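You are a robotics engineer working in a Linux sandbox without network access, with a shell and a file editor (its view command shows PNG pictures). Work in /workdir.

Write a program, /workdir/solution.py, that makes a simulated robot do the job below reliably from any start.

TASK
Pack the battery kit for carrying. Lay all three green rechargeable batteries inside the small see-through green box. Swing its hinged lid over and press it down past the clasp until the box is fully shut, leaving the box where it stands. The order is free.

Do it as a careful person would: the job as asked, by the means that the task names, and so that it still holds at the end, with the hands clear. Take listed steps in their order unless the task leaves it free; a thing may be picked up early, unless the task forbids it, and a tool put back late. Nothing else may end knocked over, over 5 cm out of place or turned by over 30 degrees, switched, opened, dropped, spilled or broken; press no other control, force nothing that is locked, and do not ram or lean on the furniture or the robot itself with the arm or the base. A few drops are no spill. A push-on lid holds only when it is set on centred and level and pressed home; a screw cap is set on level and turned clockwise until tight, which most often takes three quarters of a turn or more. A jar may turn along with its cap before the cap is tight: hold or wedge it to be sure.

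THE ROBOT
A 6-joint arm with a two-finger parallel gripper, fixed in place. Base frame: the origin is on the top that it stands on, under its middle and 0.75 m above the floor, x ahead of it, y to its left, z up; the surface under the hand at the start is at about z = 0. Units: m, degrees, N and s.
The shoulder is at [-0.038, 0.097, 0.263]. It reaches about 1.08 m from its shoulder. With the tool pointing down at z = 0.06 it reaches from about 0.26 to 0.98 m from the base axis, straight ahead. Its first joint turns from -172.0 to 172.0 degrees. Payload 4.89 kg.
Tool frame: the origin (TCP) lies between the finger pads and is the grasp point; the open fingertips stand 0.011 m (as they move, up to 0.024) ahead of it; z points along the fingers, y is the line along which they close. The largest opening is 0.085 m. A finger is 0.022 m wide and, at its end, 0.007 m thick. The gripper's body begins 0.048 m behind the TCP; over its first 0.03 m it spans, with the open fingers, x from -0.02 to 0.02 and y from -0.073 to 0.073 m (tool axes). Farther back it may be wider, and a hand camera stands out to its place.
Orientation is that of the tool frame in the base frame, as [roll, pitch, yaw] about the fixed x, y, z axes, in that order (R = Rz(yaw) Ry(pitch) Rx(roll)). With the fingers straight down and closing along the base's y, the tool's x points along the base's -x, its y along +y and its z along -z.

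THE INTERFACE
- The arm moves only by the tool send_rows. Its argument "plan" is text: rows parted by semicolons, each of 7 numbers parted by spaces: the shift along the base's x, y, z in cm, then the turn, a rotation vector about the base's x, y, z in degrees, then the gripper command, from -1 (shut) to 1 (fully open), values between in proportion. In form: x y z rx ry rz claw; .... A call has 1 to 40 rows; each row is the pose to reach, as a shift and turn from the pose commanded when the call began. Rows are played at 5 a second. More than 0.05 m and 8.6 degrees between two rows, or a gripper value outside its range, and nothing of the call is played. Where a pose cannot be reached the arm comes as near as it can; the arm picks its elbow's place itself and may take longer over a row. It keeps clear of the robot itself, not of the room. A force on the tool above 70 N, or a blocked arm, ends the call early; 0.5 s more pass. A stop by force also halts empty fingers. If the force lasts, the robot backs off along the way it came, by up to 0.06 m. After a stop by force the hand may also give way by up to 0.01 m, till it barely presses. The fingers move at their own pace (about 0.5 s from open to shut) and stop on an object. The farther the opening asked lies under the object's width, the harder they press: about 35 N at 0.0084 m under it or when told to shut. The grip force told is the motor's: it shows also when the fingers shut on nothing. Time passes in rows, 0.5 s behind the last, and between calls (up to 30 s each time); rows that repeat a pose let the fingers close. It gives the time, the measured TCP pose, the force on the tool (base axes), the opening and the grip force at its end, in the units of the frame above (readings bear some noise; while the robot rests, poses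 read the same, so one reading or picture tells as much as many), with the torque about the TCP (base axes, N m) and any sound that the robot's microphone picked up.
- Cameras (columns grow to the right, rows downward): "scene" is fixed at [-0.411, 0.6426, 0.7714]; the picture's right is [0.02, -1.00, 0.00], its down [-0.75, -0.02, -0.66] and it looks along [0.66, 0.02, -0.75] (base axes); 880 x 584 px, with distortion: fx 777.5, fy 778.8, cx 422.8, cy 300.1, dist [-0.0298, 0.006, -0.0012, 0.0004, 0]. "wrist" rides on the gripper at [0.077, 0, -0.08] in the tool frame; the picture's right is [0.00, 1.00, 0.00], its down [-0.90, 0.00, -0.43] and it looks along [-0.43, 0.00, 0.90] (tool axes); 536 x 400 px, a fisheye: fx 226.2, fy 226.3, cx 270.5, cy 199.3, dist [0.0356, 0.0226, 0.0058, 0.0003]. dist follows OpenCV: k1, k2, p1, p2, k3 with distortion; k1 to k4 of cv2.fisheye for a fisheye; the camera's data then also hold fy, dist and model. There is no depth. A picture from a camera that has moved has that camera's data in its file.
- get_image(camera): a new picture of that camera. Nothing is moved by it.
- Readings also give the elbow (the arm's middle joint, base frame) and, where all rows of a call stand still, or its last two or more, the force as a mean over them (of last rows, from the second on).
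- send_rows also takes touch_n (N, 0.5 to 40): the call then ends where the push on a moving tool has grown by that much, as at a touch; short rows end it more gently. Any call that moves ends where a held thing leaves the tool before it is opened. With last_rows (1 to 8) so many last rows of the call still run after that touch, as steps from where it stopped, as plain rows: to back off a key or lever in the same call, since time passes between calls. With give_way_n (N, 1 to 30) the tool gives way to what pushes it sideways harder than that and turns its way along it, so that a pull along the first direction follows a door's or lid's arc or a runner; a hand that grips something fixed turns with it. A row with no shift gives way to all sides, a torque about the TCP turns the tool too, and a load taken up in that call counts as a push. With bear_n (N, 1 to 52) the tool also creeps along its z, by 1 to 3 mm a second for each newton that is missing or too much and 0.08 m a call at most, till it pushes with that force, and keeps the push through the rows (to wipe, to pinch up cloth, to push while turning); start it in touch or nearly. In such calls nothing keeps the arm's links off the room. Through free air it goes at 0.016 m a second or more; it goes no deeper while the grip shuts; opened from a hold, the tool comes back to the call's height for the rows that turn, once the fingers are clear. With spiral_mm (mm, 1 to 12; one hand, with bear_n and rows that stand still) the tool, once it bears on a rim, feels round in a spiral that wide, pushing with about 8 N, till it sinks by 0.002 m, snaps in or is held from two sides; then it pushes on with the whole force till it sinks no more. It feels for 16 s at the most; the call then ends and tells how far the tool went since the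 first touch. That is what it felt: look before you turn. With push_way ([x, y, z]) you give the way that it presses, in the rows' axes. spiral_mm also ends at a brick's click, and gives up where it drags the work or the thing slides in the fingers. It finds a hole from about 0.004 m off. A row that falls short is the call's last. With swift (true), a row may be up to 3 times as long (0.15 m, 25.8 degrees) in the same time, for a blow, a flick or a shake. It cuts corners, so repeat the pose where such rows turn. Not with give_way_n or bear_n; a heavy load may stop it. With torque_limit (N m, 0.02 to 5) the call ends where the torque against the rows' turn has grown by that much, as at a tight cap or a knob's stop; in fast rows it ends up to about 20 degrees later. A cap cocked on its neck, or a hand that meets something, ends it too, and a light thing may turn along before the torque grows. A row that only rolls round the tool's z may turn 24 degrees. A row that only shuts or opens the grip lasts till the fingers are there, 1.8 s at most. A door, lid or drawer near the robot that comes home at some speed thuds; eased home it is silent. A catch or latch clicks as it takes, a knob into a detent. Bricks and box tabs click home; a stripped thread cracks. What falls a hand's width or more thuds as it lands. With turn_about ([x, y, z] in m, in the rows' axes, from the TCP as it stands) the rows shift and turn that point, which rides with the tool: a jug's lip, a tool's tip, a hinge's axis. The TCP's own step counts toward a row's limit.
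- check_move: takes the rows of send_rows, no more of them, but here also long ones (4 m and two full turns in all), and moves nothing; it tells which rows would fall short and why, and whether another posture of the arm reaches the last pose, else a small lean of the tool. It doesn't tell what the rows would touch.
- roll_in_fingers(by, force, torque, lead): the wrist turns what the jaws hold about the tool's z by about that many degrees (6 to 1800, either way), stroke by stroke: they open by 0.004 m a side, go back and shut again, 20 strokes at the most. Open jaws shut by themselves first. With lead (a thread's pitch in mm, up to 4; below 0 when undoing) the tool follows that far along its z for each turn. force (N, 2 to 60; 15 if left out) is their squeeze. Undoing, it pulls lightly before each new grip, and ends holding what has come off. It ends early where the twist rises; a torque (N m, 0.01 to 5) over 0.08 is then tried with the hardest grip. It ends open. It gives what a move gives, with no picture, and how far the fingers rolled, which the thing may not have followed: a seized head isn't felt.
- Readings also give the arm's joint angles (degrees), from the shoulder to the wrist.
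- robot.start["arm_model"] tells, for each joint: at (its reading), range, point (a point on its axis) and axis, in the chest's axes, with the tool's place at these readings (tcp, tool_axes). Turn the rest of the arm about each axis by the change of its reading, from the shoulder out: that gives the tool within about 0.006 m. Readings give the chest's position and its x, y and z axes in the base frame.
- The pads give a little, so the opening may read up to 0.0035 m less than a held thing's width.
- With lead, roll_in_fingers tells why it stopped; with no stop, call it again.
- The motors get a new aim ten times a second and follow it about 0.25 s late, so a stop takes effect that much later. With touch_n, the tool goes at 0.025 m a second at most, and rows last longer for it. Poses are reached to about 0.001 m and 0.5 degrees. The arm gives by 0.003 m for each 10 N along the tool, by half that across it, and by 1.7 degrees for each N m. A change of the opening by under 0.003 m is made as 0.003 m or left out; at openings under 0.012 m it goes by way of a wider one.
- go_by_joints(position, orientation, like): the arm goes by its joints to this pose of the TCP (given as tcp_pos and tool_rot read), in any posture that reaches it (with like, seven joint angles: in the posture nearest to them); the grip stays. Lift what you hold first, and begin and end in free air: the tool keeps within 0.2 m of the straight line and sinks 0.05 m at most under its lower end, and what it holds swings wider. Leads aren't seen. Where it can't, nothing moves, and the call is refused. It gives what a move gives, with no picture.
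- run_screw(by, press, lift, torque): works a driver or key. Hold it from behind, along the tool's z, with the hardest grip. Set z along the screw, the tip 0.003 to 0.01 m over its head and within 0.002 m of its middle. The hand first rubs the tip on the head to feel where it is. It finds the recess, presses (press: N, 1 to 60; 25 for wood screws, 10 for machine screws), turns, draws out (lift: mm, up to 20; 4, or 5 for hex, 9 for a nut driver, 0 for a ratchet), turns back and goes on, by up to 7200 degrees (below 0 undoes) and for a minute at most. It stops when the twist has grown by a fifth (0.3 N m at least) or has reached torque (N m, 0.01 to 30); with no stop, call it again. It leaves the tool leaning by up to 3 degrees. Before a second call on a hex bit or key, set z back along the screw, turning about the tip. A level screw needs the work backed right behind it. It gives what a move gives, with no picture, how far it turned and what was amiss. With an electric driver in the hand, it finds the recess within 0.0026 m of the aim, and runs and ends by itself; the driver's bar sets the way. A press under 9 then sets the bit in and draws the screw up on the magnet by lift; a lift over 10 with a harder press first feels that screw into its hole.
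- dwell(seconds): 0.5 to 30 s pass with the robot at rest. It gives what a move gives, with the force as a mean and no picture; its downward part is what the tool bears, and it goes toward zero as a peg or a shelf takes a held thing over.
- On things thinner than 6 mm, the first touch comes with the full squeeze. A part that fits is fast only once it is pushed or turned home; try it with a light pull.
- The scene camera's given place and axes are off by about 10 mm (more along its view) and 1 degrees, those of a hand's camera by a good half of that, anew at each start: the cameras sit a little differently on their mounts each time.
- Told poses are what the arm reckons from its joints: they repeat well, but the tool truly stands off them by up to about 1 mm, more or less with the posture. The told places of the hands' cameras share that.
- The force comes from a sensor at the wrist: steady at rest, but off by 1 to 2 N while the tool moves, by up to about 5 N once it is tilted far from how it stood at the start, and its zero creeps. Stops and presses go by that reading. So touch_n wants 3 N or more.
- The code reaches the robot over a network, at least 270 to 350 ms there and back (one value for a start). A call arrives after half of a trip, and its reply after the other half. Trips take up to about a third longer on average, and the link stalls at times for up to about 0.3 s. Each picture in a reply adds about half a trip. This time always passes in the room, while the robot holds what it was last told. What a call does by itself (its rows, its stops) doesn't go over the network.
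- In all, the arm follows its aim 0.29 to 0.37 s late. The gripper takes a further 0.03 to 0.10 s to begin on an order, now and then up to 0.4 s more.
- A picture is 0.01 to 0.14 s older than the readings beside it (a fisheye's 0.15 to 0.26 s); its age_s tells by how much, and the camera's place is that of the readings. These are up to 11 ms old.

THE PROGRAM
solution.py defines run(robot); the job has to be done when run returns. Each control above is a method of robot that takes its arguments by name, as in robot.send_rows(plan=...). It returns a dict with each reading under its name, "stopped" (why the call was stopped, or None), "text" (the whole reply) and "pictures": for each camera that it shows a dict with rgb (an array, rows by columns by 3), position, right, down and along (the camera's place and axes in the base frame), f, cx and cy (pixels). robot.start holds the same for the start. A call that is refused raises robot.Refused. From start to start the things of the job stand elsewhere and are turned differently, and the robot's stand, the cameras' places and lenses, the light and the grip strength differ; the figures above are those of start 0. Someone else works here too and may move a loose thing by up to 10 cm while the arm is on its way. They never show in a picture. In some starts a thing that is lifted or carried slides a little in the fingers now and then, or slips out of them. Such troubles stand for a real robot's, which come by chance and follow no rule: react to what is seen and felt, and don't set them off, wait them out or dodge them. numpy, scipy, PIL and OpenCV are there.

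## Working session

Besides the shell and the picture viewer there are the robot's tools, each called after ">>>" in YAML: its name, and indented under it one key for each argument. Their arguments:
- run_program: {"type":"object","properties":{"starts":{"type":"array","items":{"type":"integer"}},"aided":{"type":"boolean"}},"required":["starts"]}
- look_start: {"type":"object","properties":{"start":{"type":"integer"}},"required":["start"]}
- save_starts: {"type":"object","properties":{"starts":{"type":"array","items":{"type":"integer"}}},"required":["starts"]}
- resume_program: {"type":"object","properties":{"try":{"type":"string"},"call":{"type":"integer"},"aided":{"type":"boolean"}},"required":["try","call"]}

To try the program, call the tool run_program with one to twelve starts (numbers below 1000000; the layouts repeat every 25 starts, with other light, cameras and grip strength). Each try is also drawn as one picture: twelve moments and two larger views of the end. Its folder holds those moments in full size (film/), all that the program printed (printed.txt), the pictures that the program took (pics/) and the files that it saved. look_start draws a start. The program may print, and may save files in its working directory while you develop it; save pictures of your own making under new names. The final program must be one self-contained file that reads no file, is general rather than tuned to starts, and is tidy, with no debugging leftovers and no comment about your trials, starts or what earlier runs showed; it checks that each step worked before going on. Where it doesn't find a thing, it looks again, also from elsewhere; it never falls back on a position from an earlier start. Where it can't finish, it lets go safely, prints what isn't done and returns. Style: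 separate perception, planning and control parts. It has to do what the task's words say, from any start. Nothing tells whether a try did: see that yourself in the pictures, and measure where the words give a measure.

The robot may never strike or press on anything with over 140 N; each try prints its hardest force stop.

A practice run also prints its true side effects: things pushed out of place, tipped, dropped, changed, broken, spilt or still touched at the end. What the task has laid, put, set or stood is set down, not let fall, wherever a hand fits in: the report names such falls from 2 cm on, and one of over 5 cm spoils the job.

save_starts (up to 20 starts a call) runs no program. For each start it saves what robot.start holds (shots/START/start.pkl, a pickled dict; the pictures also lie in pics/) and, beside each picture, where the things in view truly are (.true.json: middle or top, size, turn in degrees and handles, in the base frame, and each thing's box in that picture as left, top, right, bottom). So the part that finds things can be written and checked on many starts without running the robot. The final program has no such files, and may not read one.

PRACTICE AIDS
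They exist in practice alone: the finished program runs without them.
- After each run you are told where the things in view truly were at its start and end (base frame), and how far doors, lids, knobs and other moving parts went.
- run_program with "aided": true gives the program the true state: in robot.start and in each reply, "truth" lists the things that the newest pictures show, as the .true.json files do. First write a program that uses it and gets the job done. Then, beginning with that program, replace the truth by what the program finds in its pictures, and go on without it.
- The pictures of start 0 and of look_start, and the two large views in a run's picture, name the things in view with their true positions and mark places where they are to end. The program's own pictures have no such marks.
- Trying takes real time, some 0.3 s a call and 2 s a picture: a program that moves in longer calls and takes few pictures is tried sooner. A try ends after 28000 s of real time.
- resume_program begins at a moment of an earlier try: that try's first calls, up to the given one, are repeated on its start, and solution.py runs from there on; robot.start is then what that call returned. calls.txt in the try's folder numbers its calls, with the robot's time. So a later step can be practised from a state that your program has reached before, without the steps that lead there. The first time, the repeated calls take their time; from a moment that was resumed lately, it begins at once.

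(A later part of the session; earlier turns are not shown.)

>>> run_program:
  starts: [2,6,9,10,11,13,14,16,20,21,22,23]
  aided: true

```text
start 2: the program ran to its end; ended at 126 s after 80 calls; force stops 0; side effects: none; picture: runs/007_start2/film.png
truly, at the start (base frame, m): rechargeable battery middle [0.623, -0.454, 0.007], turned 79.0 degrees; green box top [0.586, -0.373, 0.002], turned 135.0 degrees; rechargeable battery middle [0.741, -0.261, 0.007], turned -1.0 degrees; rechargeable battery middle [0.2, -0.315, 0.007], turned -109.0 degrees; green box lid middle [0.545, -0.414, 0.055], turned to 115.0 degrees (shut 0.0, open 115.0)
truly, at the end (base frame, m): rechargeable battery middle [0.623, -0.454, 0.007], turned 79.0 degrees; green box top [0.586, -0.373, 0.002], turned 135.0 degrees; rechargeable battery middle [0.614, -0.401, 0.009], turned -135.0 degrees; rechargeable battery middle [0.593, -0.38, 0.009], turned -135.0 degrees; green box lid middle [0.589, -0.371, 0.028], turned to -0.0 degrees (shut 0.0, open 115.0); green box middle [0.587, -0.373, 0.011], turned 135.0 degrees; test button middle [0.501, -0.076, 0.021], slid to -0.0 (shut 0.0, open 0.003); battery tester middle [0.529, -0.048, 0.016], turned -45.0 degrees; artificial plant middle [0.954, -0.553, 0.031], turned -84.0 degrees
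truly, parts that move: green box lid turns from 0 (shut) to 115 (open) degrees: 115 at the start, -0 to 115 on the way, -0 at the end; test button slides from 0 (shut) to 3 (open) mm: -0 at the start, -0 to -0 on the way, -0 at the end; tester spring slides from 0 (shut) to 3 (open) mm: -0 at the start, -0 to -0 on the way, -0 at the end; tester needle turns from 0 (shut) to 85 (open) degrees: 0 at the start, 0 to 0 on the way, 0 at the end

start 6: the program ran to its end; ended at 156 s after 104 calls; force stops 0; side effects: none; picture: runs/007_start6/film.png
truly, at the start (base frame, m): rechargeable battery middle [0.924, -0.048, 0.007], turned 60.0 degrees; green box top [0.727, 0.15, 0.002], turned -180.0 degrees; rechargeable battery middle [0.912, 0.268, 0.007], turned 162.0 degrees; rechargeable battery middle [0.711, -0.023, 0.007], turned -95.0 degrees; green box lid middle [0.727, 0.092, 0.055], turned to 115.0 degrees (shut 0.0, open 115.0); test button middle [0.457, 0.3, 0.021], slid to -0.0 (shut 0.0, open 0.003); screwdriver middle [0.314, 0.242, 0.008], turned 20.0 degrees; battery tester middle [0.457, 0.34, 0.016], turned 0.0 degrees; green box middle [0.727, 0.15, 0.011], turned -180.0 degrees; charger switch middle [0.156, 0.4, 0.03], slid to 0.0 (shut 0.0, open 0.014)
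truly, at the end (base frame, m): rechargeable battery middle [0.766, 0.149, 0.009], turned -90.0 degrees; green box top [0.728, 0.15, 0.002], turned 180.0 degrees; rechargeable battery middle [0.743, 0.15, 0.009], turned 91.0 degrees; rechargeable battery middle [0.71, 0.15, 0.009], turned 90.0 degrees; green box lid middle [0.728, 0.153, 0.028], turned to -0.0 degrees (shut 0.0, open 115.0); green box middle [0.728, 0.151, 0.011], turned 180.0 degrees; test button middle [0.457, 0.3, 0.021], slid to -0.0 (shut 0.0, open 0.003); battery tester middle [0.457, 0.34, 0.016], turned 0.0 degrees; artificial plant middle [1.066, 0.283, 0.031], turned -39.0 degrees
truly, parts that move: green box lid turns from 0 (shut) to 115 (open) degrees: 115 at the start, -0 to 115 on the way, -0 at the end; test button slides from 0 (shut) to 3 (open) mm: -0 at the start, -0 to -0 on the way, -0 at the end; charger switch slides from 0 (shut) to 14 (open) mm: 0 at the start, 0 to 0 on the way, 0 at the end; tester spring slides from 0 (shut) to 3 (open) mm: -0 at the start, -0 to -0 on the way, -0 at the end; light button slides from 0 (shut) to 3 (open) mm: -0 at the start, -0 to -0 on the way, -0 at the end; tester needle turns from 0 (shut) to 85 (open) degrees: 0 at the start, 0 to 0 on the way, 0 at the end

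start 9: the program ran to its end; ended at 153 s after 104 calls; force stops 0; side effects: none; picture: runs/007_start9/film.png
truly, at the start (base frame, m): rechargeable battery middle [0.747, -0.583, 0.007], turned -151.0 degrees; green box top [0.556, -0.344, 0.002], turned 135.0 degrees; rechargeable battery middle [0.733, 0.028, 0.007], turned -109.0 degrees; rechargeable battery middle [0.56, -0.181, 0.007], turned -72.0 degrees; green box lid middle [0.516, -0.385, 0.055], turned to 115.0 degrees (shut 0.0, open 115.0)
truly, at the end (base frame, m): rechargeable battery middle [0.587, -0.374, 0.009], turned 45.0 degrees; green box top [0.557, -0.345, 0.002], turned 135.0 degrees; rechargeable battery middle [0.57, -0.355, 0.009], turned 45.0 degrees; rechargeable battery middle [0.545, -0.331, 0.009], turned -135.0 degrees; green box lid middle [0.56, -0.343, 0.028], turned to -0.0 degrees (shut 0.0, open 115.0); green box middle [0.558, -0.345, 0.011], turned 135.0 degrees; test button middle [0.472, -0.047, 0.021], slid to -0.0 (shut 0.0, open 0.003); battery tester middle [0.5, -0.019, 0.016], turned -45.0 degrees
truly, parts that move: green box lid turns from 0 (shut) to 115 (open) degrees: 115 at the start, -0 to 115 on the way, -0 at the end; test button slides from 0 (shut) to 3 (open) mm: -0 at the start, -0 to -0 on the way, -0 at the end; tester spring slides from 0 (shut) to 3 (open) mm: -0 at the start, -0 to -0 on the way, -0 at the end; charger switch slides from 0 (shut) to 14 (open) mm: 0 at the start, 0 to 0 on the way, 0 at the end; tester needle turns from 0 (shut) to 85 (open) degrees: 0 at the start, 0 to 0 on the way, 0 at the end; back charger spring slides from 0 (shut) to 3 (open) mm: -0 at the start, -0 to -0 on the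 way, -0 at the end; front charger spring slides from 0 (shut) to 3 (open) mm: -0 at the start, -0 to -0 on the way, -0 at the end

start 10: the program ran to its end; ended at 158 s after 104 calls; force stops 0; side effects: none; picture: runs/007_start10/film.png
truly, at the start (base frame, m): rechargeable battery middle [0.712, -0.579, 0.007], turned 94.0 degrees; green box top [0.559, -0.289, 0.002], turned 135.0 degrees; rechargeable battery middle [0.634, -0.266, 0.007], turned -35.0 degrees; rechargeable battery middle [0.511, -0.219, 0.007], turned 37.0 degrees; green box lid middle [0.519, -0.33, 0.055], turned to 115.0 degrees (shut 0.0, open 115.0); tester spring middle [0.475, 0.044, 0.025], slid to -0.0 (shut 0.0, open 0.003); charger switch middle [0.393, 0.173, 0.03], slid to 0.0 (shut 0.0, open 0.014); battery tester middle [0.503, 0.036, 0.016], turned -45.0 degrees; battery charger middle [0.431, 0.177, 0.02], turned -45.0 degrees; test button middle [0.474, 0.008, 0.021], slid to -0.0 (shut 0.0, open 0.003); battery charger plug middle [0.6, 0.374, 0.11], turned -45.0 degrees; battery charger cord middle [0.537, 0.314, 0.016]; screwdriver middle [0.332, 0.069, 0.008], turned -25.0 degrees; insulating tape middle [0.36, 0.389, 0.01], turned -45.0 degrees
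truly, at the end (base frame, m): rechargeable battery middle [0.588, -0.317, 0.009], turned 45.0 degrees; green box top [0.56, -0.29, 0.002], turned 135.0 degrees; rechargeable battery middle [0.569, -0.297, 0.009], turned -134.0 degrees; rechargeable battery middle [0.548, -0.275, 0.009], turned -135.0 degrees; green box lid middle [0.562, -0.287, 0.028], turned to -0.0 degrees (shut 0.0, open 115.0); green box middle [0.56, -0.289, 0.011], turned 135.0 degrees; test button middle [0.474, 0.008, 0.021], slid to -0.0 (shut 0.0, open 0.003); battery tester middle [0.503, 0.036, 0.016], turned -45.0 degrees; tester spring middle [0.475, 0.044, 0.025], slid to -0.0 (shut 0.0, open 0.003)
truly, parts that move: green box lid turns from 0 (shut) to 115 (open) degrees: 115 at the start, -0 to 115 on the way, -0 at the end; tester spring slides from 0 (shut) to 3 (open) mm: -0 at the start, -0 to -0 on the way, -0 at the end; charger switch slides from 0 (shut) to 14 (open) mm: 0 at the start, 0 to 0 on the way, 0 at the end; test button slides from 0 (shut) to 3 (open) mm: -0 at the start, -0 to -0 on the way, -0 at the end; tester needle turns from 0 (shut) to 85 (open) degrees: 0 at the start, 0 to 0 on the way, 0 at the end; front charger spring slides from 0 (shut) to 3 (open) mm: -0 at the start, -0 to -0 on the way, -0 at the end; back charger spring slides from 0 (shut) to 3 (open) mm: -0 at the start, -0 to -0 on the way, -0 at the end

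start 11: the program ran to its end; ended at 125 s after 80 calls; force stops 0; side effects: none; picture: runs/007_start11/film.png
truly, at the start (base frame, m): rechargeable battery middle [0.556, 0.146, 0.007], turned -157.0 degrees; green box top [0.489, 0.43, 0.002], turned 45.0 degrees; rechargeable battery middle [0.75, 0.442, 0.007], turned 129.0 degrees; rechargeable battery middle [0.731, 0.639, 0.007], turned -80.0 degrees; green box lid middle [0.448, 0.471, 0.055], turned to 115.0 degrees (shut 0.0, open 115.0); green box middle [0.49, 0.43, 0.011], turned 45.0 degrees
truly, at the end (base frame, m): rechargeable battery middle [0.461, 0.403, 0.009], turned -45.0 degrees; green box top [0.49, 0.43, 0.002], turned 45.0 degrees; rechargeable battery middle [0.483, 0.423, 0.009], turned -45.0 degrees; rechargeable battery middle [0.731, 0.639, 0.007], turned -80.0 degrees; green box lid middle [0.492, 0.428, 0.028], turned to -0.0 degrees (shut 0.0, open 115.0); green box middle [0.49, 0.43, 0.011], turned 45.0 degrees; test button middle [0.786, 0.515, 0.021], slid to -0.0 (shut 0.0, open 0.003); battery tester middle [0.815, 0.486, 0.016], turned -135.0 degrees; tester spring middle [0.823, 0.514, 0.025], slid to -0.0 (shut 0.0, open 0.003)
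truly, parts that move: green box lid turns from 0 (shut) to 115 (open) degrees: 115 at the start, -0 to 115 on the way, -0 at the end; test button slides from 0 (shut) to 3 (open) mm: -0 at the start, -0 to -0 on the way, -0 at the end; tester spring slides from 0 (shut) to 3 (open) mm: -0 at the start, -0 to -0 on the way, -0 at the end; charger switch slides from 0 (shut) to 14 (open) mm: 0 at the start, 0 to 0 on the way, 0 at the end; front charger spring slides from 0 (shut) to 3 (open) mm: -0 at the start, -0 to -0 on the way, -0 at the end; back charger spring slides from 0 (shut) to 3 (open) mm: -0 at the start, -0 to -0 on the way, -0 at the end; tester needle turns from 0 (shut) to 85 (open) degrees: 0 at the start, 0 to 0 on the way, 0 at the end

start 13: the program ran to its end; ended at 140 s after 104 calls; force stops 0; side effects: none; picture: runs/007_start13/film.png
truly, at the start (base frame, m): rechargeable battery middle [0.903, 0.244, 0.007], turned -139.0 degrees; green box top [0.758, 0.15, 0.002], turned -180.0 degrees; rechargeable battery middle [0.722, 0.265, 0.007], turned 135.0 degrees; rechargeable battery middle [0.447, 0.016, 0.007], turned 104.0 degrees; green box lid middle [0.758, 0.092, 0.055], turned to 115.0 degrees (shut 0.0, open 115.0); test button middle [0.488, 0.3, 0.021], slid to -0.0 (shut 0.0, open 0.003); battery tester middle [0.488, 0.34, 0.016], turned 0.0 degrees; screwdriver middle [0.345, 0.242, 0.008], turned 20.0 degrees; green box middle [0.758, 0.15, 0.011], turned -180.0 degrees
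truly, at the end (base frame, m): rechargeable battery middle [0.8, 0.151, 0.009], turned 90.0 degrees; green box top [0.759, 0.15, 0.002], turned 180.0 degrees; rechargeable battery middle [0.769, 0.151, 0.009], turned 89.0 degrees; rechargeable battery middle [0.74, 0.15, 0.009], turned 90.0 degrees; green box lid middle [0.759, 0.153, 0.028], turned to -0.0 degrees (shut 0.0, open 115.0); green box middle [0.759, 0.151, 0.011], turned 180.0 degrees; test button middle [0.488, 0.3, 0.021], slid to -0.0 (shut 0.0, open 0.003); battery tester middle [0.488, 0.34, 0.016], turned 0.0 degrees; artificial plant middle [1.066, 0.283, 0.031], turned -39.0 degrees; plush puppy middle [1.069, 0.44, 0.018]; tub lid middle [0.944, 0.558, 0.105], turned 0.0 degrees
truly, parts that move: green box lid turns from 0 (shut) to 115 (open) degrees: 115 at the start, -0 to 115 on the way, -0 at the end; test button slides from 0 (shut) to 3 (open) mm: -0 at the start, -0 to -0 on the way, -0 at the end; tester spring slides from 0 (shut) to 3 (open) mm: -0 at the start, -0 to -0 on the way, -0 at the end; light button slides from 0 (shut) to 3 (open) mm: -0 at the start, -0 to -0 on the way, -0 at the end; tester needle turns from 0 (shut) to 85 (open) degrees: 0 at the start, 0 to 0 on the way, 0 at the end

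start 14: the program ran to its end; ended at 153 s after 104 calls; force stops 0; side effects: none; picture: runs/007_start14/film.png
truly, at the start (base frame, m): rechargeable battery middle [0.846, -0.185, 0.007], turned -63.0 degrees; green box top [0.584, -0.264, 0.002], turned 135.0 degrees; rechargeable battery middle [0.741, -0.172, 0.007], turned 11.0 degrees; rechargeable battery middle [0.562, -0.009, 0.007], turned 99.0 degrees; green box lid middle [0.543, -0.305, 0.055], turned to 115.0 degrees (shut 0.0, open 115.0); battery tester middle [0.527, 0.061, 0.016], turned -45.0 degrees; test button middle [0.499, 0.033, 0.021], slid to -0.0 (shut 0.0, open 0.003); battery charger middle [0.431, 0.177, 0.02], turned -45.0 degrees; back charger spring middle [0.436, 0.218, 0.033], slid to -0.0 (shut 0.0, open 0.003); front charger spring middle [0.41, 0.192, 0.033], slid to -0.0 (shut 0.0, open 0.003); charger switch middle [0.393, 0.173, 0.03], slid to 0.0 (shut 0.0, open 0.014); battery charger plug middle [0.6, 0.374, 0.11], turned -45.0 degrees; green box middle [0.585, -0.264, 0.011], turned 135.0 degrees; screwdriver middle [0.357, 0.093, 0.008], turned -25.0 degrees; battery charger cord middle [0.537, 0.314, 0.016]
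truly, at the end (base frame, m): rechargeable battery middle [0.615, -0.293, 0.009], turned -135.0 degrees; green box top [0.585, -0.265, 0.002], turned 135.0 degrees; rechargeable battery middle [0.596, -0.275, 0.009], turned -136.0 degrees; rechargeable battery middle [0.572, -0.252, 0.009], turned 45.0 degrees; green box lid middle [0.587, -0.262, 0.028], turned to -0.0 degrees (shut 0.0, open 115.0); green box middle [0.585, -0.264, 0.011], turned 135.0 degrees; test button middle [0.499, 0.033, 0.021], slid to -0.0 (shut 0.0, open 0.003); battery tester middle [0.527, 0.061, 0.016], turned -45.0 degrees
truly, parts that move: green box lid turns from 0 (shut) to 115 (open) degrees: 115 at the start, -0 to 115 on the way, -0 at the end; test button slides from 0 (shut) to 3 (open) mm: -0 at the start, -0 to -0 on the way, -0 at the end; back charger spring slides from 0 (shut) to 3 (open) mm: -0 at the start, -0 to -0 on the way, -0 at the end; front charger spring slides from 0 (shut) to 3 (open) mm: -0 at the start, -0 to -0 on the way, -0 at the end; charger switch slides from 0 (shut) to 14 (open) mm: 0 at the start, 0 to 0 on the way, 0 at the end; tester spring slides from 0 (shut) to 3 (open) mm: -0 at the start, -0 to -0 on the way, -0 at the end; tester needle turns from 0 (shut) to 85 (open) degrees: 0 at the start, 0 to 0 on the way, 0 at the end

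start 16: the program ran to its end; ended at 163 s after 104 calls; force stops 0; side effects: none; picture: runs/007_start16/film.png
truly, at the start (base frame, m): rechargeable battery middle [0.492, -0.601, 0.007], turned -43.0 degrees; green box top [0.407, -0.441, 0.002], turned 135.0 degrees; rechargeable battery middle [0.455, -0.204, 0.007], turned 13.0 degrees; rechargeable battery middle [0.375, -0.212, 0.007], turned 156.0 degrees; green box lid middle [0.367, -0.482, 0.055], turned to 115.0 degrees (shut 0.0, open 115.0); green box middle [0.408, -0.441, 0.011], turned 135.0 degrees
truly, at the end (base frame, m): rechargeable battery middle [0.437, -0.471, 0.009], turned -135.0 degrees; green box top [0.408, -0.442, 0.002], turned 135.0 degrees; rechargeable battery middle [0.419, -0.453, 0.009], turned -136.0 degrees; rechargeable battery middle [0.395, -0.429, 0.009], turned 45.0 degrees; green box lid middle [0.411, -0.44, 0.028], turned to -0.0 degrees (shut 0.0, open 115.0); green box middle [0.409, -0.442, 0.011], turned 135.0 degrees; test button middle [0.323, -0.143, 0.021], slid to -0.0 (shut 0.0, open 0.003); battery tester middle [0.351, -0.115, 0.016], turned -45.0 degrees; tester spring middle [0.324, -0.107, 0.025], slid to -0.0 (shut 0.0, open 0.003); tester needle middle [0.361, -0.094, 0.02], turned to 0.0 degrees (shut 0.0, open 85.0)
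truly, parts that move: green box lid turns from 0 (shut) to 115 (open) degrees: 115 at the start, -0 to 115 on the way, -0 at the end; test button slides from 0 (shut) to 3 (open) mm: -0 at the start, -0 to -0 on the way, -0 at the end; tester spring slides from 0 (shut) to 3 (open) mm: -0 at the start, -0 to -0 on the way, -0 at the end; tester needle turns from 0 (shut) to 85 (open) degrees: 0 at the start, 0 to 0 on the way, 0 at the end; charger switch slides from 0 (shut) to 14 (open) mm: 0 at the start, 0 to 0 on the way, 0 at the end; front charger spring slides from 0 (shut) to 3 (open) mm: -0 at the start, -0 to -0 on the way, -0 at the end; back charger spring slides from 0 (shut) to 3 (open) mm: -0 at the start, -0 to -0 on the way, -0 at the end

start 20: the program ran to its end; ended at 159 s after 104 calls; force stops 0; side effects: none; picture: runs/007_start20/film.png
truly, at the start (base frame, m): rechargeable battery middle [0.779, -0.502, 0.007], turned -24.0 degrees; green box top [0.584, -0.372, 0.002], turned 135.0 degrees; rechargeable battery middle [0.696, 0.025, 0.007], turned -135.0 degrees; rechargeable battery middle [0.284, -0.264, 0.007], turned 73.0 degrees; green box lid middle [0.543, -0.413, 0.055], turned to 115.0 degrees (shut 0.0, open 115.0); battery tester middle [0.528, -0.047, 0.016], turned -45.0 degrees; test button middle [0.499, -0.075, 0.021], slid to -0.0 (shut 0.0, open 0.003); battery charger middle [0.431, 0.177, 0.02], turned -45.0 degrees; front charger spring middle [0.411, 0.192, 0.033], slid to -0.0 (shut 0.0, open 0.003); charger switch middle [0.393, 0.173, 0.03], slid to 0.0 (shut 0.0, open 0.014); back charger spring middle [0.436, 0.217, 0.033], slid to -0.0 (shut 0.0, open 0.003); screwdriver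 middle [0.357, -0.014, 0.008], turned -25.0 degrees; battery charger cord middle [0.537, 0.314, 0.016]; battery charger plug middle [0.6, 0.373, 0.11], turned -45.0 degrees; green box middle [0.584, -0.372, 0.011], turned 135.0 degrees
truly, at the end (base frame, m): rechargeable battery middle [0.614, -0.402, 0.009], turned -135.0 degrees; green box top [0.585, -0.372, 0.002], turned 135.0 degrees; rechargeable battery middle [0.592, -0.381, 0.009], turned 46.0 degrees; rechargeable battery middle [0.571, -0.359, 0.009], turned 45.0 degrees; green box lid middle [0.587, -0.37, 0.028], turned to -0.0 degrees (shut 0.0, open 115.0); green box middle [0.585, -0.372, 0.011], turned 135.0 degrees; test button middle [0.499, -0.075, 0.021], slid to -0.0 (shut 0.0, open 0.003); battery tester middle [0.528, -0.047, 0.016], turned -45.0 degrees; artificial plant middle [0.954, -0.554, 0.031], turned -84.0 degrees
truly, parts that move: green box lid turns from 0 (shut) to 115 (open) degrees: 115 at the start, -0 to 115 on the way, -0 at the end; test button slides from 0 (shut) to 3 (open) mm: -0 at the start, -0 to -0 on the way, -0 at the end; front charger spring slides from 0 (shut) to 3 (open) mm: -0 at the start, -0 to -0 on the way, -0 at the end; charger switch slides from 0 (shut) to 14 (open) mm: 0 at the start, 0 to 0 on the way, 0 at the end; back charger spring slides from 0 (shut) to 3 (open) mm: -0 at the start, -0 to -0 on the way, -0 at the end; tester spring slides from 0 (shut) to 3 (open) mm: -0 at the start, -0 to -0 on the way, -0 at the end; tester needle turns from 0 (shut) to 85 (open) degrees: 0 at the start, 0 to 0 on the way, 0 at the end

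start 21: the program ran to its end; ended at 146 s after 104 calls; force stops 0; side effects: none; picture: runs/007_start21/film.png
truly, at the start (base frame, m): rechargeable battery middle [0.786, -0.013, 0.007], turned -40.0 degrees; green box top [0.779, 0.15, 0.002], turned 180.0 degrees; rechargeable battery middle [0.823, 0.315, 0.007], turned 69.0 degrees; rechargeable battery middle [0.515, 0.064, 0.007], turned -140.0 degrees; green box lid middle [0.779, 0.092, 0.055], turned to 115.0 degrees (shut 0.0, open 115.0); screwdriver middle [0.366, 0.242, 0.008], turned 20.0 degrees; test button middle [0.509, 0.3, 0.021], slid to -0.0 (shut 0.0, open 0.003); battery tester middle [0.509, 0.34, 0.016], turned 0.0 degrees; green box middle [0.779, 0.15, 0.011], turned 180.0 degrees
truly, at the end (base frame, m): rechargeable battery middle [0.82, 0.149, 0.009], turned -90.0 degrees; green box top [0.78, 0.15, 0.002], turned 180.0 degrees; rechargeable battery middle [0.789, 0.148, 0.009], turned -90.0 degrees; rechargeable battery middle [0.761, 0.149, 0.009], turned 90.0 degrees; green box lid middle [0.78, 0.153, 0.028], turned to -0.0 degrees (shut 0.0, open 115.0); green box middle [0.78, 0.151, 0.011], turned 180.0 degrees; test button middle [0.509, 0.3, 0.021], slid to -0.0 (shut 0.0, open 0.003); battery tester middle [0.509, 0.34, 0.016], turned 0.0 degrees; artificial plant middle [1.066, 0.283, 0.031], turned -39.0 degrees; plush puppy middle [1.069, 0.44, 0.018]; tub lid middle [0.944, 0.558, 0.105], turned 0.0 degrees; storage tub middle [0.944, 0.558, 0.052], turned 0.0 degrees
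truly, parts that move: green box lid turns from 0 (shut) to 115 (open) degrees: 115 at the start, -0 to 115 on the way, -0 at the end; test button slides from 0 (shut) to 3 (open) mm: -0 at the start, -0 to -0 on the way, -0 at the end; tester spring slides from 0 (shut) to 3 (open) mm: -0 at the start, -0 to -0 on the way, -0 at the end; tester needle turns from 0 (shut) to 85 (open) degrees: 0 at the start, 0 to 0 on the way, 0 at the end

start 22: the program ran to its end; ended at 159 s after 104 calls; force stops 0; side effects: none; picture: runs/007_start22/film.png
truly, at the start (base frame, m): rechargeable battery middle [0.621, -0.695, 0.007], turned 170.0 degrees; green box top [0.445, -0.404, 0.002], turned 135.0 degrees; rechargeable battery middle [0.59, -0.129, 0.007], turned -149.0 degrees; rechargeable battery middle [0.4, -0.272, 0.007], turned -59.0 degrees; green box lid middle [0.404, -0.445, 0.055], turned to 115.0 degrees (shut 0.0, open 115.0); green box middle [0.445, -0.403, 0.011], turned 135.0 degrees
truly, at the end (base frame, m): rechargeable battery middle [0.474, -0.434, 0.009], turned 45.0 degrees; green box top [0.445, -0.404, 0.002], turned 135.0 degrees; rechargeable battery middle [0.454, -0.413, 0.009], turned 45.0 degrees; rechargeable battery middle [0.432, -0.391, 0.009], turned -135.0 degrees; green box lid middle [0.447, -0.402, 0.028], turned to -0.0 degrees (shut 0.0, open 115.0); green box middle [0.446, -0.404, 0.011], turned 135.0 degrees; test button middle [0.36, -0.107, 0.021], slid to -0.0 (shut 0.0, open 0.003); battery tester middle [0.388, -0.078, 0.016], turned -45.0 degrees; tester spring middle [0.36, -0.07, 0.025], slid to -0.0 (shut 0.0, open 0.003)
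truly, parts that move: green box lid turns from 0 (shut) to 115 (open) degrees: 115 at the start, -0 to 115 on the way, -0 at the end; test button slides from 0 (shut) to 3 (open) mm: -0 at the start, -0 to -0 on the way, -0 at the end; tester spring slides from 0 (shut) to 3 (open) mm: -0 at the start, -0 to -0 on the way, -0 at the end; tester needle turns from 0 (shut) to 85 (open) degrees: 0 at the start, 0 to 0 on the way, 0 at the end; charger switch slides from 0 (shut) to 14 (open) mm: 0 at the start, 0 to 0 on the way, 0 at the end; front charger spring slides from 0 (shut) to 3 (open) mm: -0 at the start, -0 to -0 on the way, -0 at the end; back charger spring slides from 0 (shut) to 3 (open) mm: -0 at the start, -0 to -0 on the way, -0 at the end

start 23: the program ran to its end; ended at 168 s after 105 calls; force stops 0; side effects: none; picture: runs/007_start23/film.png
truly, at the start (base frame, m): rechargeable battery middle [0.049, 0.366, 0.007], turned -71.0 degrees; green box top [0.15, 0.609, 0.002], turned 90.0 degrees; rechargeable battery middle [0.534, 0.549, 0.007], turned 19.0 degrees; rechargeable battery middle [0.029, 0.886, 0.007], turned 81.0 degrees; green box lid middle [0.092, 0.609, 0.055], turned to 115.0 degrees (shut 0.0, open 115.0); green box middle [0.151, 0.609, 0.011], turned 90.0 degrees
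truly, at the end (base frame, m): rechargeable battery middle [0.15, 0.568, 0.009], turned 0.0 degrees; green box top [0.15, 0.61, 0.002], turned 90.0 degrees; rechargeable battery middle [0.15, 0.597, 0.009], turned 180.0 degrees; rechargeable battery middle [0.151, 0.628, 0.009], turned 180.0 degrees; green box lid middle [0.154, 0.61, 0.028], turned to -0.0 degrees (shut 0.0, open 115.0); green box middle [0.151, 0.61, 0.011], turned 90.0 degrees; test button middle [0.3, 0.879, 0.021], slid to -0.0 (shut 0.0, open 0.003); battery tester middle [0.34, 0.879, 0.016], turned -90.0 degrees
truly, parts that move: green box lid turns from 0 (shut) to 115 (open) degrees: 115 at the start, -0 to 115 on the way, -0 at the end; test button slides from 0 (shut) to 3 (open) mm: -0 at the start, -0 to -0 on the way, -0 at the end; tester spring slides from 0 (shut) to 3 (open) mm: -0 at the start, -0 to -0 on the way, -0 at the end; tester needle turns from 0 (shut) to 85 (open) degrees: 0 at the start, 0 to 0 on the way, 0 at the end; charger switch slides from 0 (shut) to 14 (open) mm: 0 at the start, 0 to 0 on the way, 0 at the end; front charger spring slides from 0 (shut) to 3 (open) mm: -0 at the start, -0 to -0 on the way, -0 at the end
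```

```bash
cd /workdir; for d in runs/007*; do echo $d; grep -E "MOVED|LOST|out of" $d/log.txt | cut -c1-200; grep HAND $d/log.txt | awk '{printf "%s", $0}' | sed -e 's/   HAND//g' -e 's/ \[0\.[0-9]*, 0\.[0-9]*\]//g' -e 's/\[-*0\.0, 0\.[0-9]*\]//g' -e 's/\. */ /g' | cut -c1-400; echo; grep press $d/log.txt | cut -c1-70; tail -1 $d/log.txt; done
```

```text
runs/007_start10
 [-0 1 20 ] 94 0 5 [ 0 1 20 ] 94 0 4 [ 1 1 20 ] 45 0 4 [ 0 0 20 ] 45 0 5 [ 0 1 19 ] -35 0 3 [-0 1 20 ] -35 0 3 [ 1 0 20 ] -135 0 3 [ 1 0 19 ] -135 0 3 [-0 -0 20 ] 37 0 3 [-0 -0 20 ] 37 0 3 [ 1 0 20 ] -135 0 3 [ 1 1 20 ] -135 0 2

press 153.2 [0.5708, -0.279, 0.0537] [0.6, -0.5, 3.0] 0.0 31.8 stopped
   BOX [ 0.56 -0.29  0.  ] 45.0 lid -0.0 [(39, 1, 0.009, 0), (11, 1, 0.009, 1), (-19, 2, 0.009, 0)]
runs/007_start11
 [-1 -0 19 ] -157 0 2 [-1 -0 19 ] -157 0 2 [-1 -0 20 ] -45 0 2 [-1 -1 19 ] -45 0 1 [ 0 -0 19 ] 129 0 1 [ 1 0 19 ] 129 0 1 [ 0 -1 20 ] -45 0 1 [ 0 -0 19 ] -45 0 1

press 120.9 [0.5001, 0.4202, 0.0537] [-0.1, -0.1, 1.8] 0.0 23.6 stoppe
   BOX [0.49 0.43 0.  ] -45.0 lid -0.0 [(40, -1, 0.009, 0), (10, 0, 0.009, 0)]
runs/007_start13
 [ 1 0 19 ] -139 0 2 [ 1 0 19 ] -139 0 2 [ 1 0 19 ] 90 0 2 [ 1 -1 19 ] 90 0 2 [ 0 -0 19 ] 135 0 2 [-0 -0 19 ] 135 0 2 [ 0 0 19 ] 90 0 2 [ 0 -0 19 ] 90 0 2 [ 0 -0 19 ] 104 0 2 [ 1 -0 19 ] 104 0 2 [ 0 -0 19 ] 90 0 2 [ 1 0 19 ] 90 0 1

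press 135.5 [0.7582, 0.1648, 0.054] [0.2, 0.1, 2.5] 0.0 35.1 stopped i
   BOX [0.759 0.15  0.   ] 90.0 lid -0.0 [(41, 1, 0.009, 0), (10, 1, 0.009, -1), (-19, 0, 0.009, 0)]
runs/007_start14
 [-0 -1 18 ] -63 0 3 [ 0 1 19 ] -63 0 3 [ 0 -0 18 ] -135 0 3 [ 0 0 18 ] -135 0 3 [ 0 0 20 ] 11 0 3 [ 1 -0 20 ] 11 0 2 [ 0 -1 19 ] -135 0 3 [ 1 -0 20 ] -135 0 3 [ 0 -0 19 ] 99 0 2 [ 1 -1 19 ] 99 0 2 [ 1 0 19 ] 45 0 2 [-0 -0 19 ] 45 0 2

press 149.0 [0.5959, -0.2546, 0.0538] [-0.5, 0.6, 2.2] 0.0 29.4 stoppe
   BOX [ 0.585 -0.265  0.   ] 45.0 lid -0.0 [(41, 1, 0.009, 0), (15, 1, 0.009, -1), (-18, 0, 0.009, 0)]
runs/007_start16
 [ 0 -1 20 ] -43 0 3 [-0 -0 19 ] -43 0 3 [-0 -0 19 ] -135 0 1 [-1 -0 19 ] -135 0 1 [-0 -0 19 ] 13 0 2 [ 0 -0 18 ] 13 0 0 [-0 -0 18 ] -135 0 0 [-0 1 18 ] -135 0 0 [ 1 -1 19 ] 156 0 2 [ 0 -0 19 ] 156 0 2 [-1 1 19 ] 45 0 2 [-0 1 19 ] 45 0 2

press 158.7 [0.4183, -0.4317, 0.0531] [0.5, -0.4, 1.5] 0.0 29.9 stoppe
   BOX [ 0.408 -0.442  0.   ] 45.0 lid -0.0 [(41, 0, 0.009, 0), (16, 0, 0.009, -1), (-18, 0, 0.009, 0)]
runs/007_start2
 [-0 0 18 ] -2 0 1 [-1 -0 18 ] -1 0 0 [-1 -1 19 ] -135 0 0 [-1 0 19 ] -135 0 0 [ 0 -0 19 ] -109 0 0 [ 0 0 19 ] -109 0 0 [-0 -1 19 ] -135 0 0 [ 0 -1 20 ] -135 0 0

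press 121.2 [0.5966, -0.3623, 0.0539] [0.2, 0.7, 1.5] 0.0 19.0 stopped
   BOX [ 0.586 -0.373  0.   ] 45.0 lid -0.0 [(40, 0, 0.009, 0), (10, 0, 0.009, 0)]
runs/007_start20
 [-0 1 19 ] -24 0 3 [-0 0 19 ] -24 0 3 [ 0 -0 20 ] -135 0 2 [ 0 -0 19 ] -135 0 3 [ 0 -0 19 ] -135 0 0 [ 0 0 19 ] -135 0 0 [ 0 -0 19 ] 45 0 0 [-0 -0 19 ] 45 0 0 [ 0 -0 19 ] 73 0 2 [ 0 -1 19 ] 73 0 2 [ 0 0 19 ] 45 0 2 [-1 -1 19 ] 45 0 2

press 154.9 [0.5945, -0.3615, 0.0539] [0.3, -0.2, 1.6] 0.0 29.9 stoppe
   BOX [ 0.585 -0.372  0.   ] 45.0 lid -0.0 [(42, -1, 0.009, 0), (11, -1, 0.009, 1), (-19, -1, 0.009, 0)]
runs/007_start21
 [ 0 -0 19 ] -39 0 0 [-0 0 20 ] -40 0 0 [-0 -0 20 ] -90 0 0 [-0 -0 19 ] -90 0 0 [-1 0 19 ] 69 0 3 [-0 0 20 ] 69 0 2 [-1 -0 19 ] -90 0 3 [-0 -0 19 ] -90 0 3 [ 0 -0 20 ] -140 0 3 [-0 0 19 ] -140 0 1 [-1 -0 19 ] 90 0 1 [-1 -0 19 ] 90 0 1

press 142.1 [0.7798, 0.1647, 0.0539] [-0.1, 0.0, 2.8] 0.0 24.8 stopped
   BOX [0.78 0.15 0.  ] 90.0 lid -0.0 [(40, -1, 0.009, 0), (9, -2, 0.009, 0), (-19, -1, 0.009, 0)]
runs/007_start22
 [-1 0 19 ] 170 0 2 [-1 0 18 ] 170 0 2 [-0 -1 19 ] 45 0 2 [-1 -1 18 ] 45 0 2 [ 0 0 20 ] -149 0 3 [-0 0 19 ] -149 0 3 [-0 -0 19 ] 45 0 2 [ 0 0 19 ] 45 0 1 [ 1 0 20 ] -59 0 2 [ 1 -0 20 ] -59 0 3 [ 0 0 20 ] -135 0 2 [ 0 0 19 ] -135 0 1

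press 154.3 [0.4557, -0.3939, 0.054] [-0.1, -0.8, 2.1] 0.0 25.8 stoppe
   BOX [ 0.445 -0.404  0.   ] 45.0 lid -0.0 [(42, -1, 0.009, 0), (13, 0, 0.009, 0), (-18, 0, 0.009, 0)]
runs/007_start23
 [ 0 0 19 ] -71 0 0 [-0 -0 19 ] -71 0 1 [-0 0 20 ] 0 0 0 [ 0 0 19 ] 0 0 0 [-0 -1 19 ] 19 0 3 [-0 -1 19 ] 19 0 2 [ 0 0 19 ] 179 0 0 [ 0 0 18 ] 180 0 0 [-0 -1 19 ] 81 0 3 [ 0 -1 19 ] 81 0 3 [ 0 0 19 ] 180 0 3 [ 0 1 19 ] 180 0 3

press 164.2 [0.1649, 0.6094, 0.0537] [0.2, -0.6, 2.7] 0.0 27.6 stopped
   BOX [0.15 0.61 0.  ] 0.0 lid -0.0 [(42, 0, 0.009, 0), (13, 0, 0.009, 0), (-18, 1, 0.009, 0)]
runs/007_start6
 [ 0 0 19 ] 60 0 1 [-0 0 19 ] 60 0 1 [-0 0 19 ] -90 0 0 [-0 1 19 ] -90 0 0 [-0 -1 20 ] 162 0 2 [-0 -0 19 ] 162 0 2 [-0 -0 20 ] 91 0 2 [-1 -1 19 ] 90 0 2 [-0 0 19 ] -95 0 2 [-0 0 19 ] -95 0 2 [-1 -0 19 ] 90 0 2 [-0 -0 19 ] 90 0 2

press 151.2 [0.7292, 0.1652, 0.054] [0.3, 0.2, 1.7] 0.0 13.3 stopped i
   BOX [0.728 0.15  0.   ] 90.0 lid -0.0 [(38, -1, 0.009, 0), (15, 0, 0.009, 1), (-18, 0, 0.009, 0)]
runs/007_start9
 [-1 0 19 ] -151 0 2 [-0 0 19 ] -151 0 1 [ 1 1 20 ] 45 0 2 [ 1 0 19 ] 45 0 1 [ 0 0 18 ] -109 0 2 [ 1 0 18 ] -109 0 2 [ 1 -0 18 ] 45 0 2 [ 2 0 18 ] 45 0 2 [ 0 1 19 ] -72 0 3 [-0 -0 19 ] -72 0 3 [ 1 -0 19 ] -135 0 3 [ 1 0 18 ] -135 0 3

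press 149.1 [0.5678, -0.334, 0.0535] [0.5, -0.1, 2.2] 0.0 23.6 stopped
   BOX [ 0.557 -0.345  0.   ] 45.0 lid -0.0 [(42, 1, 0.009, 0), (16, 2, 0.009, 0), (-18, 1, 0.009, 0)]
```

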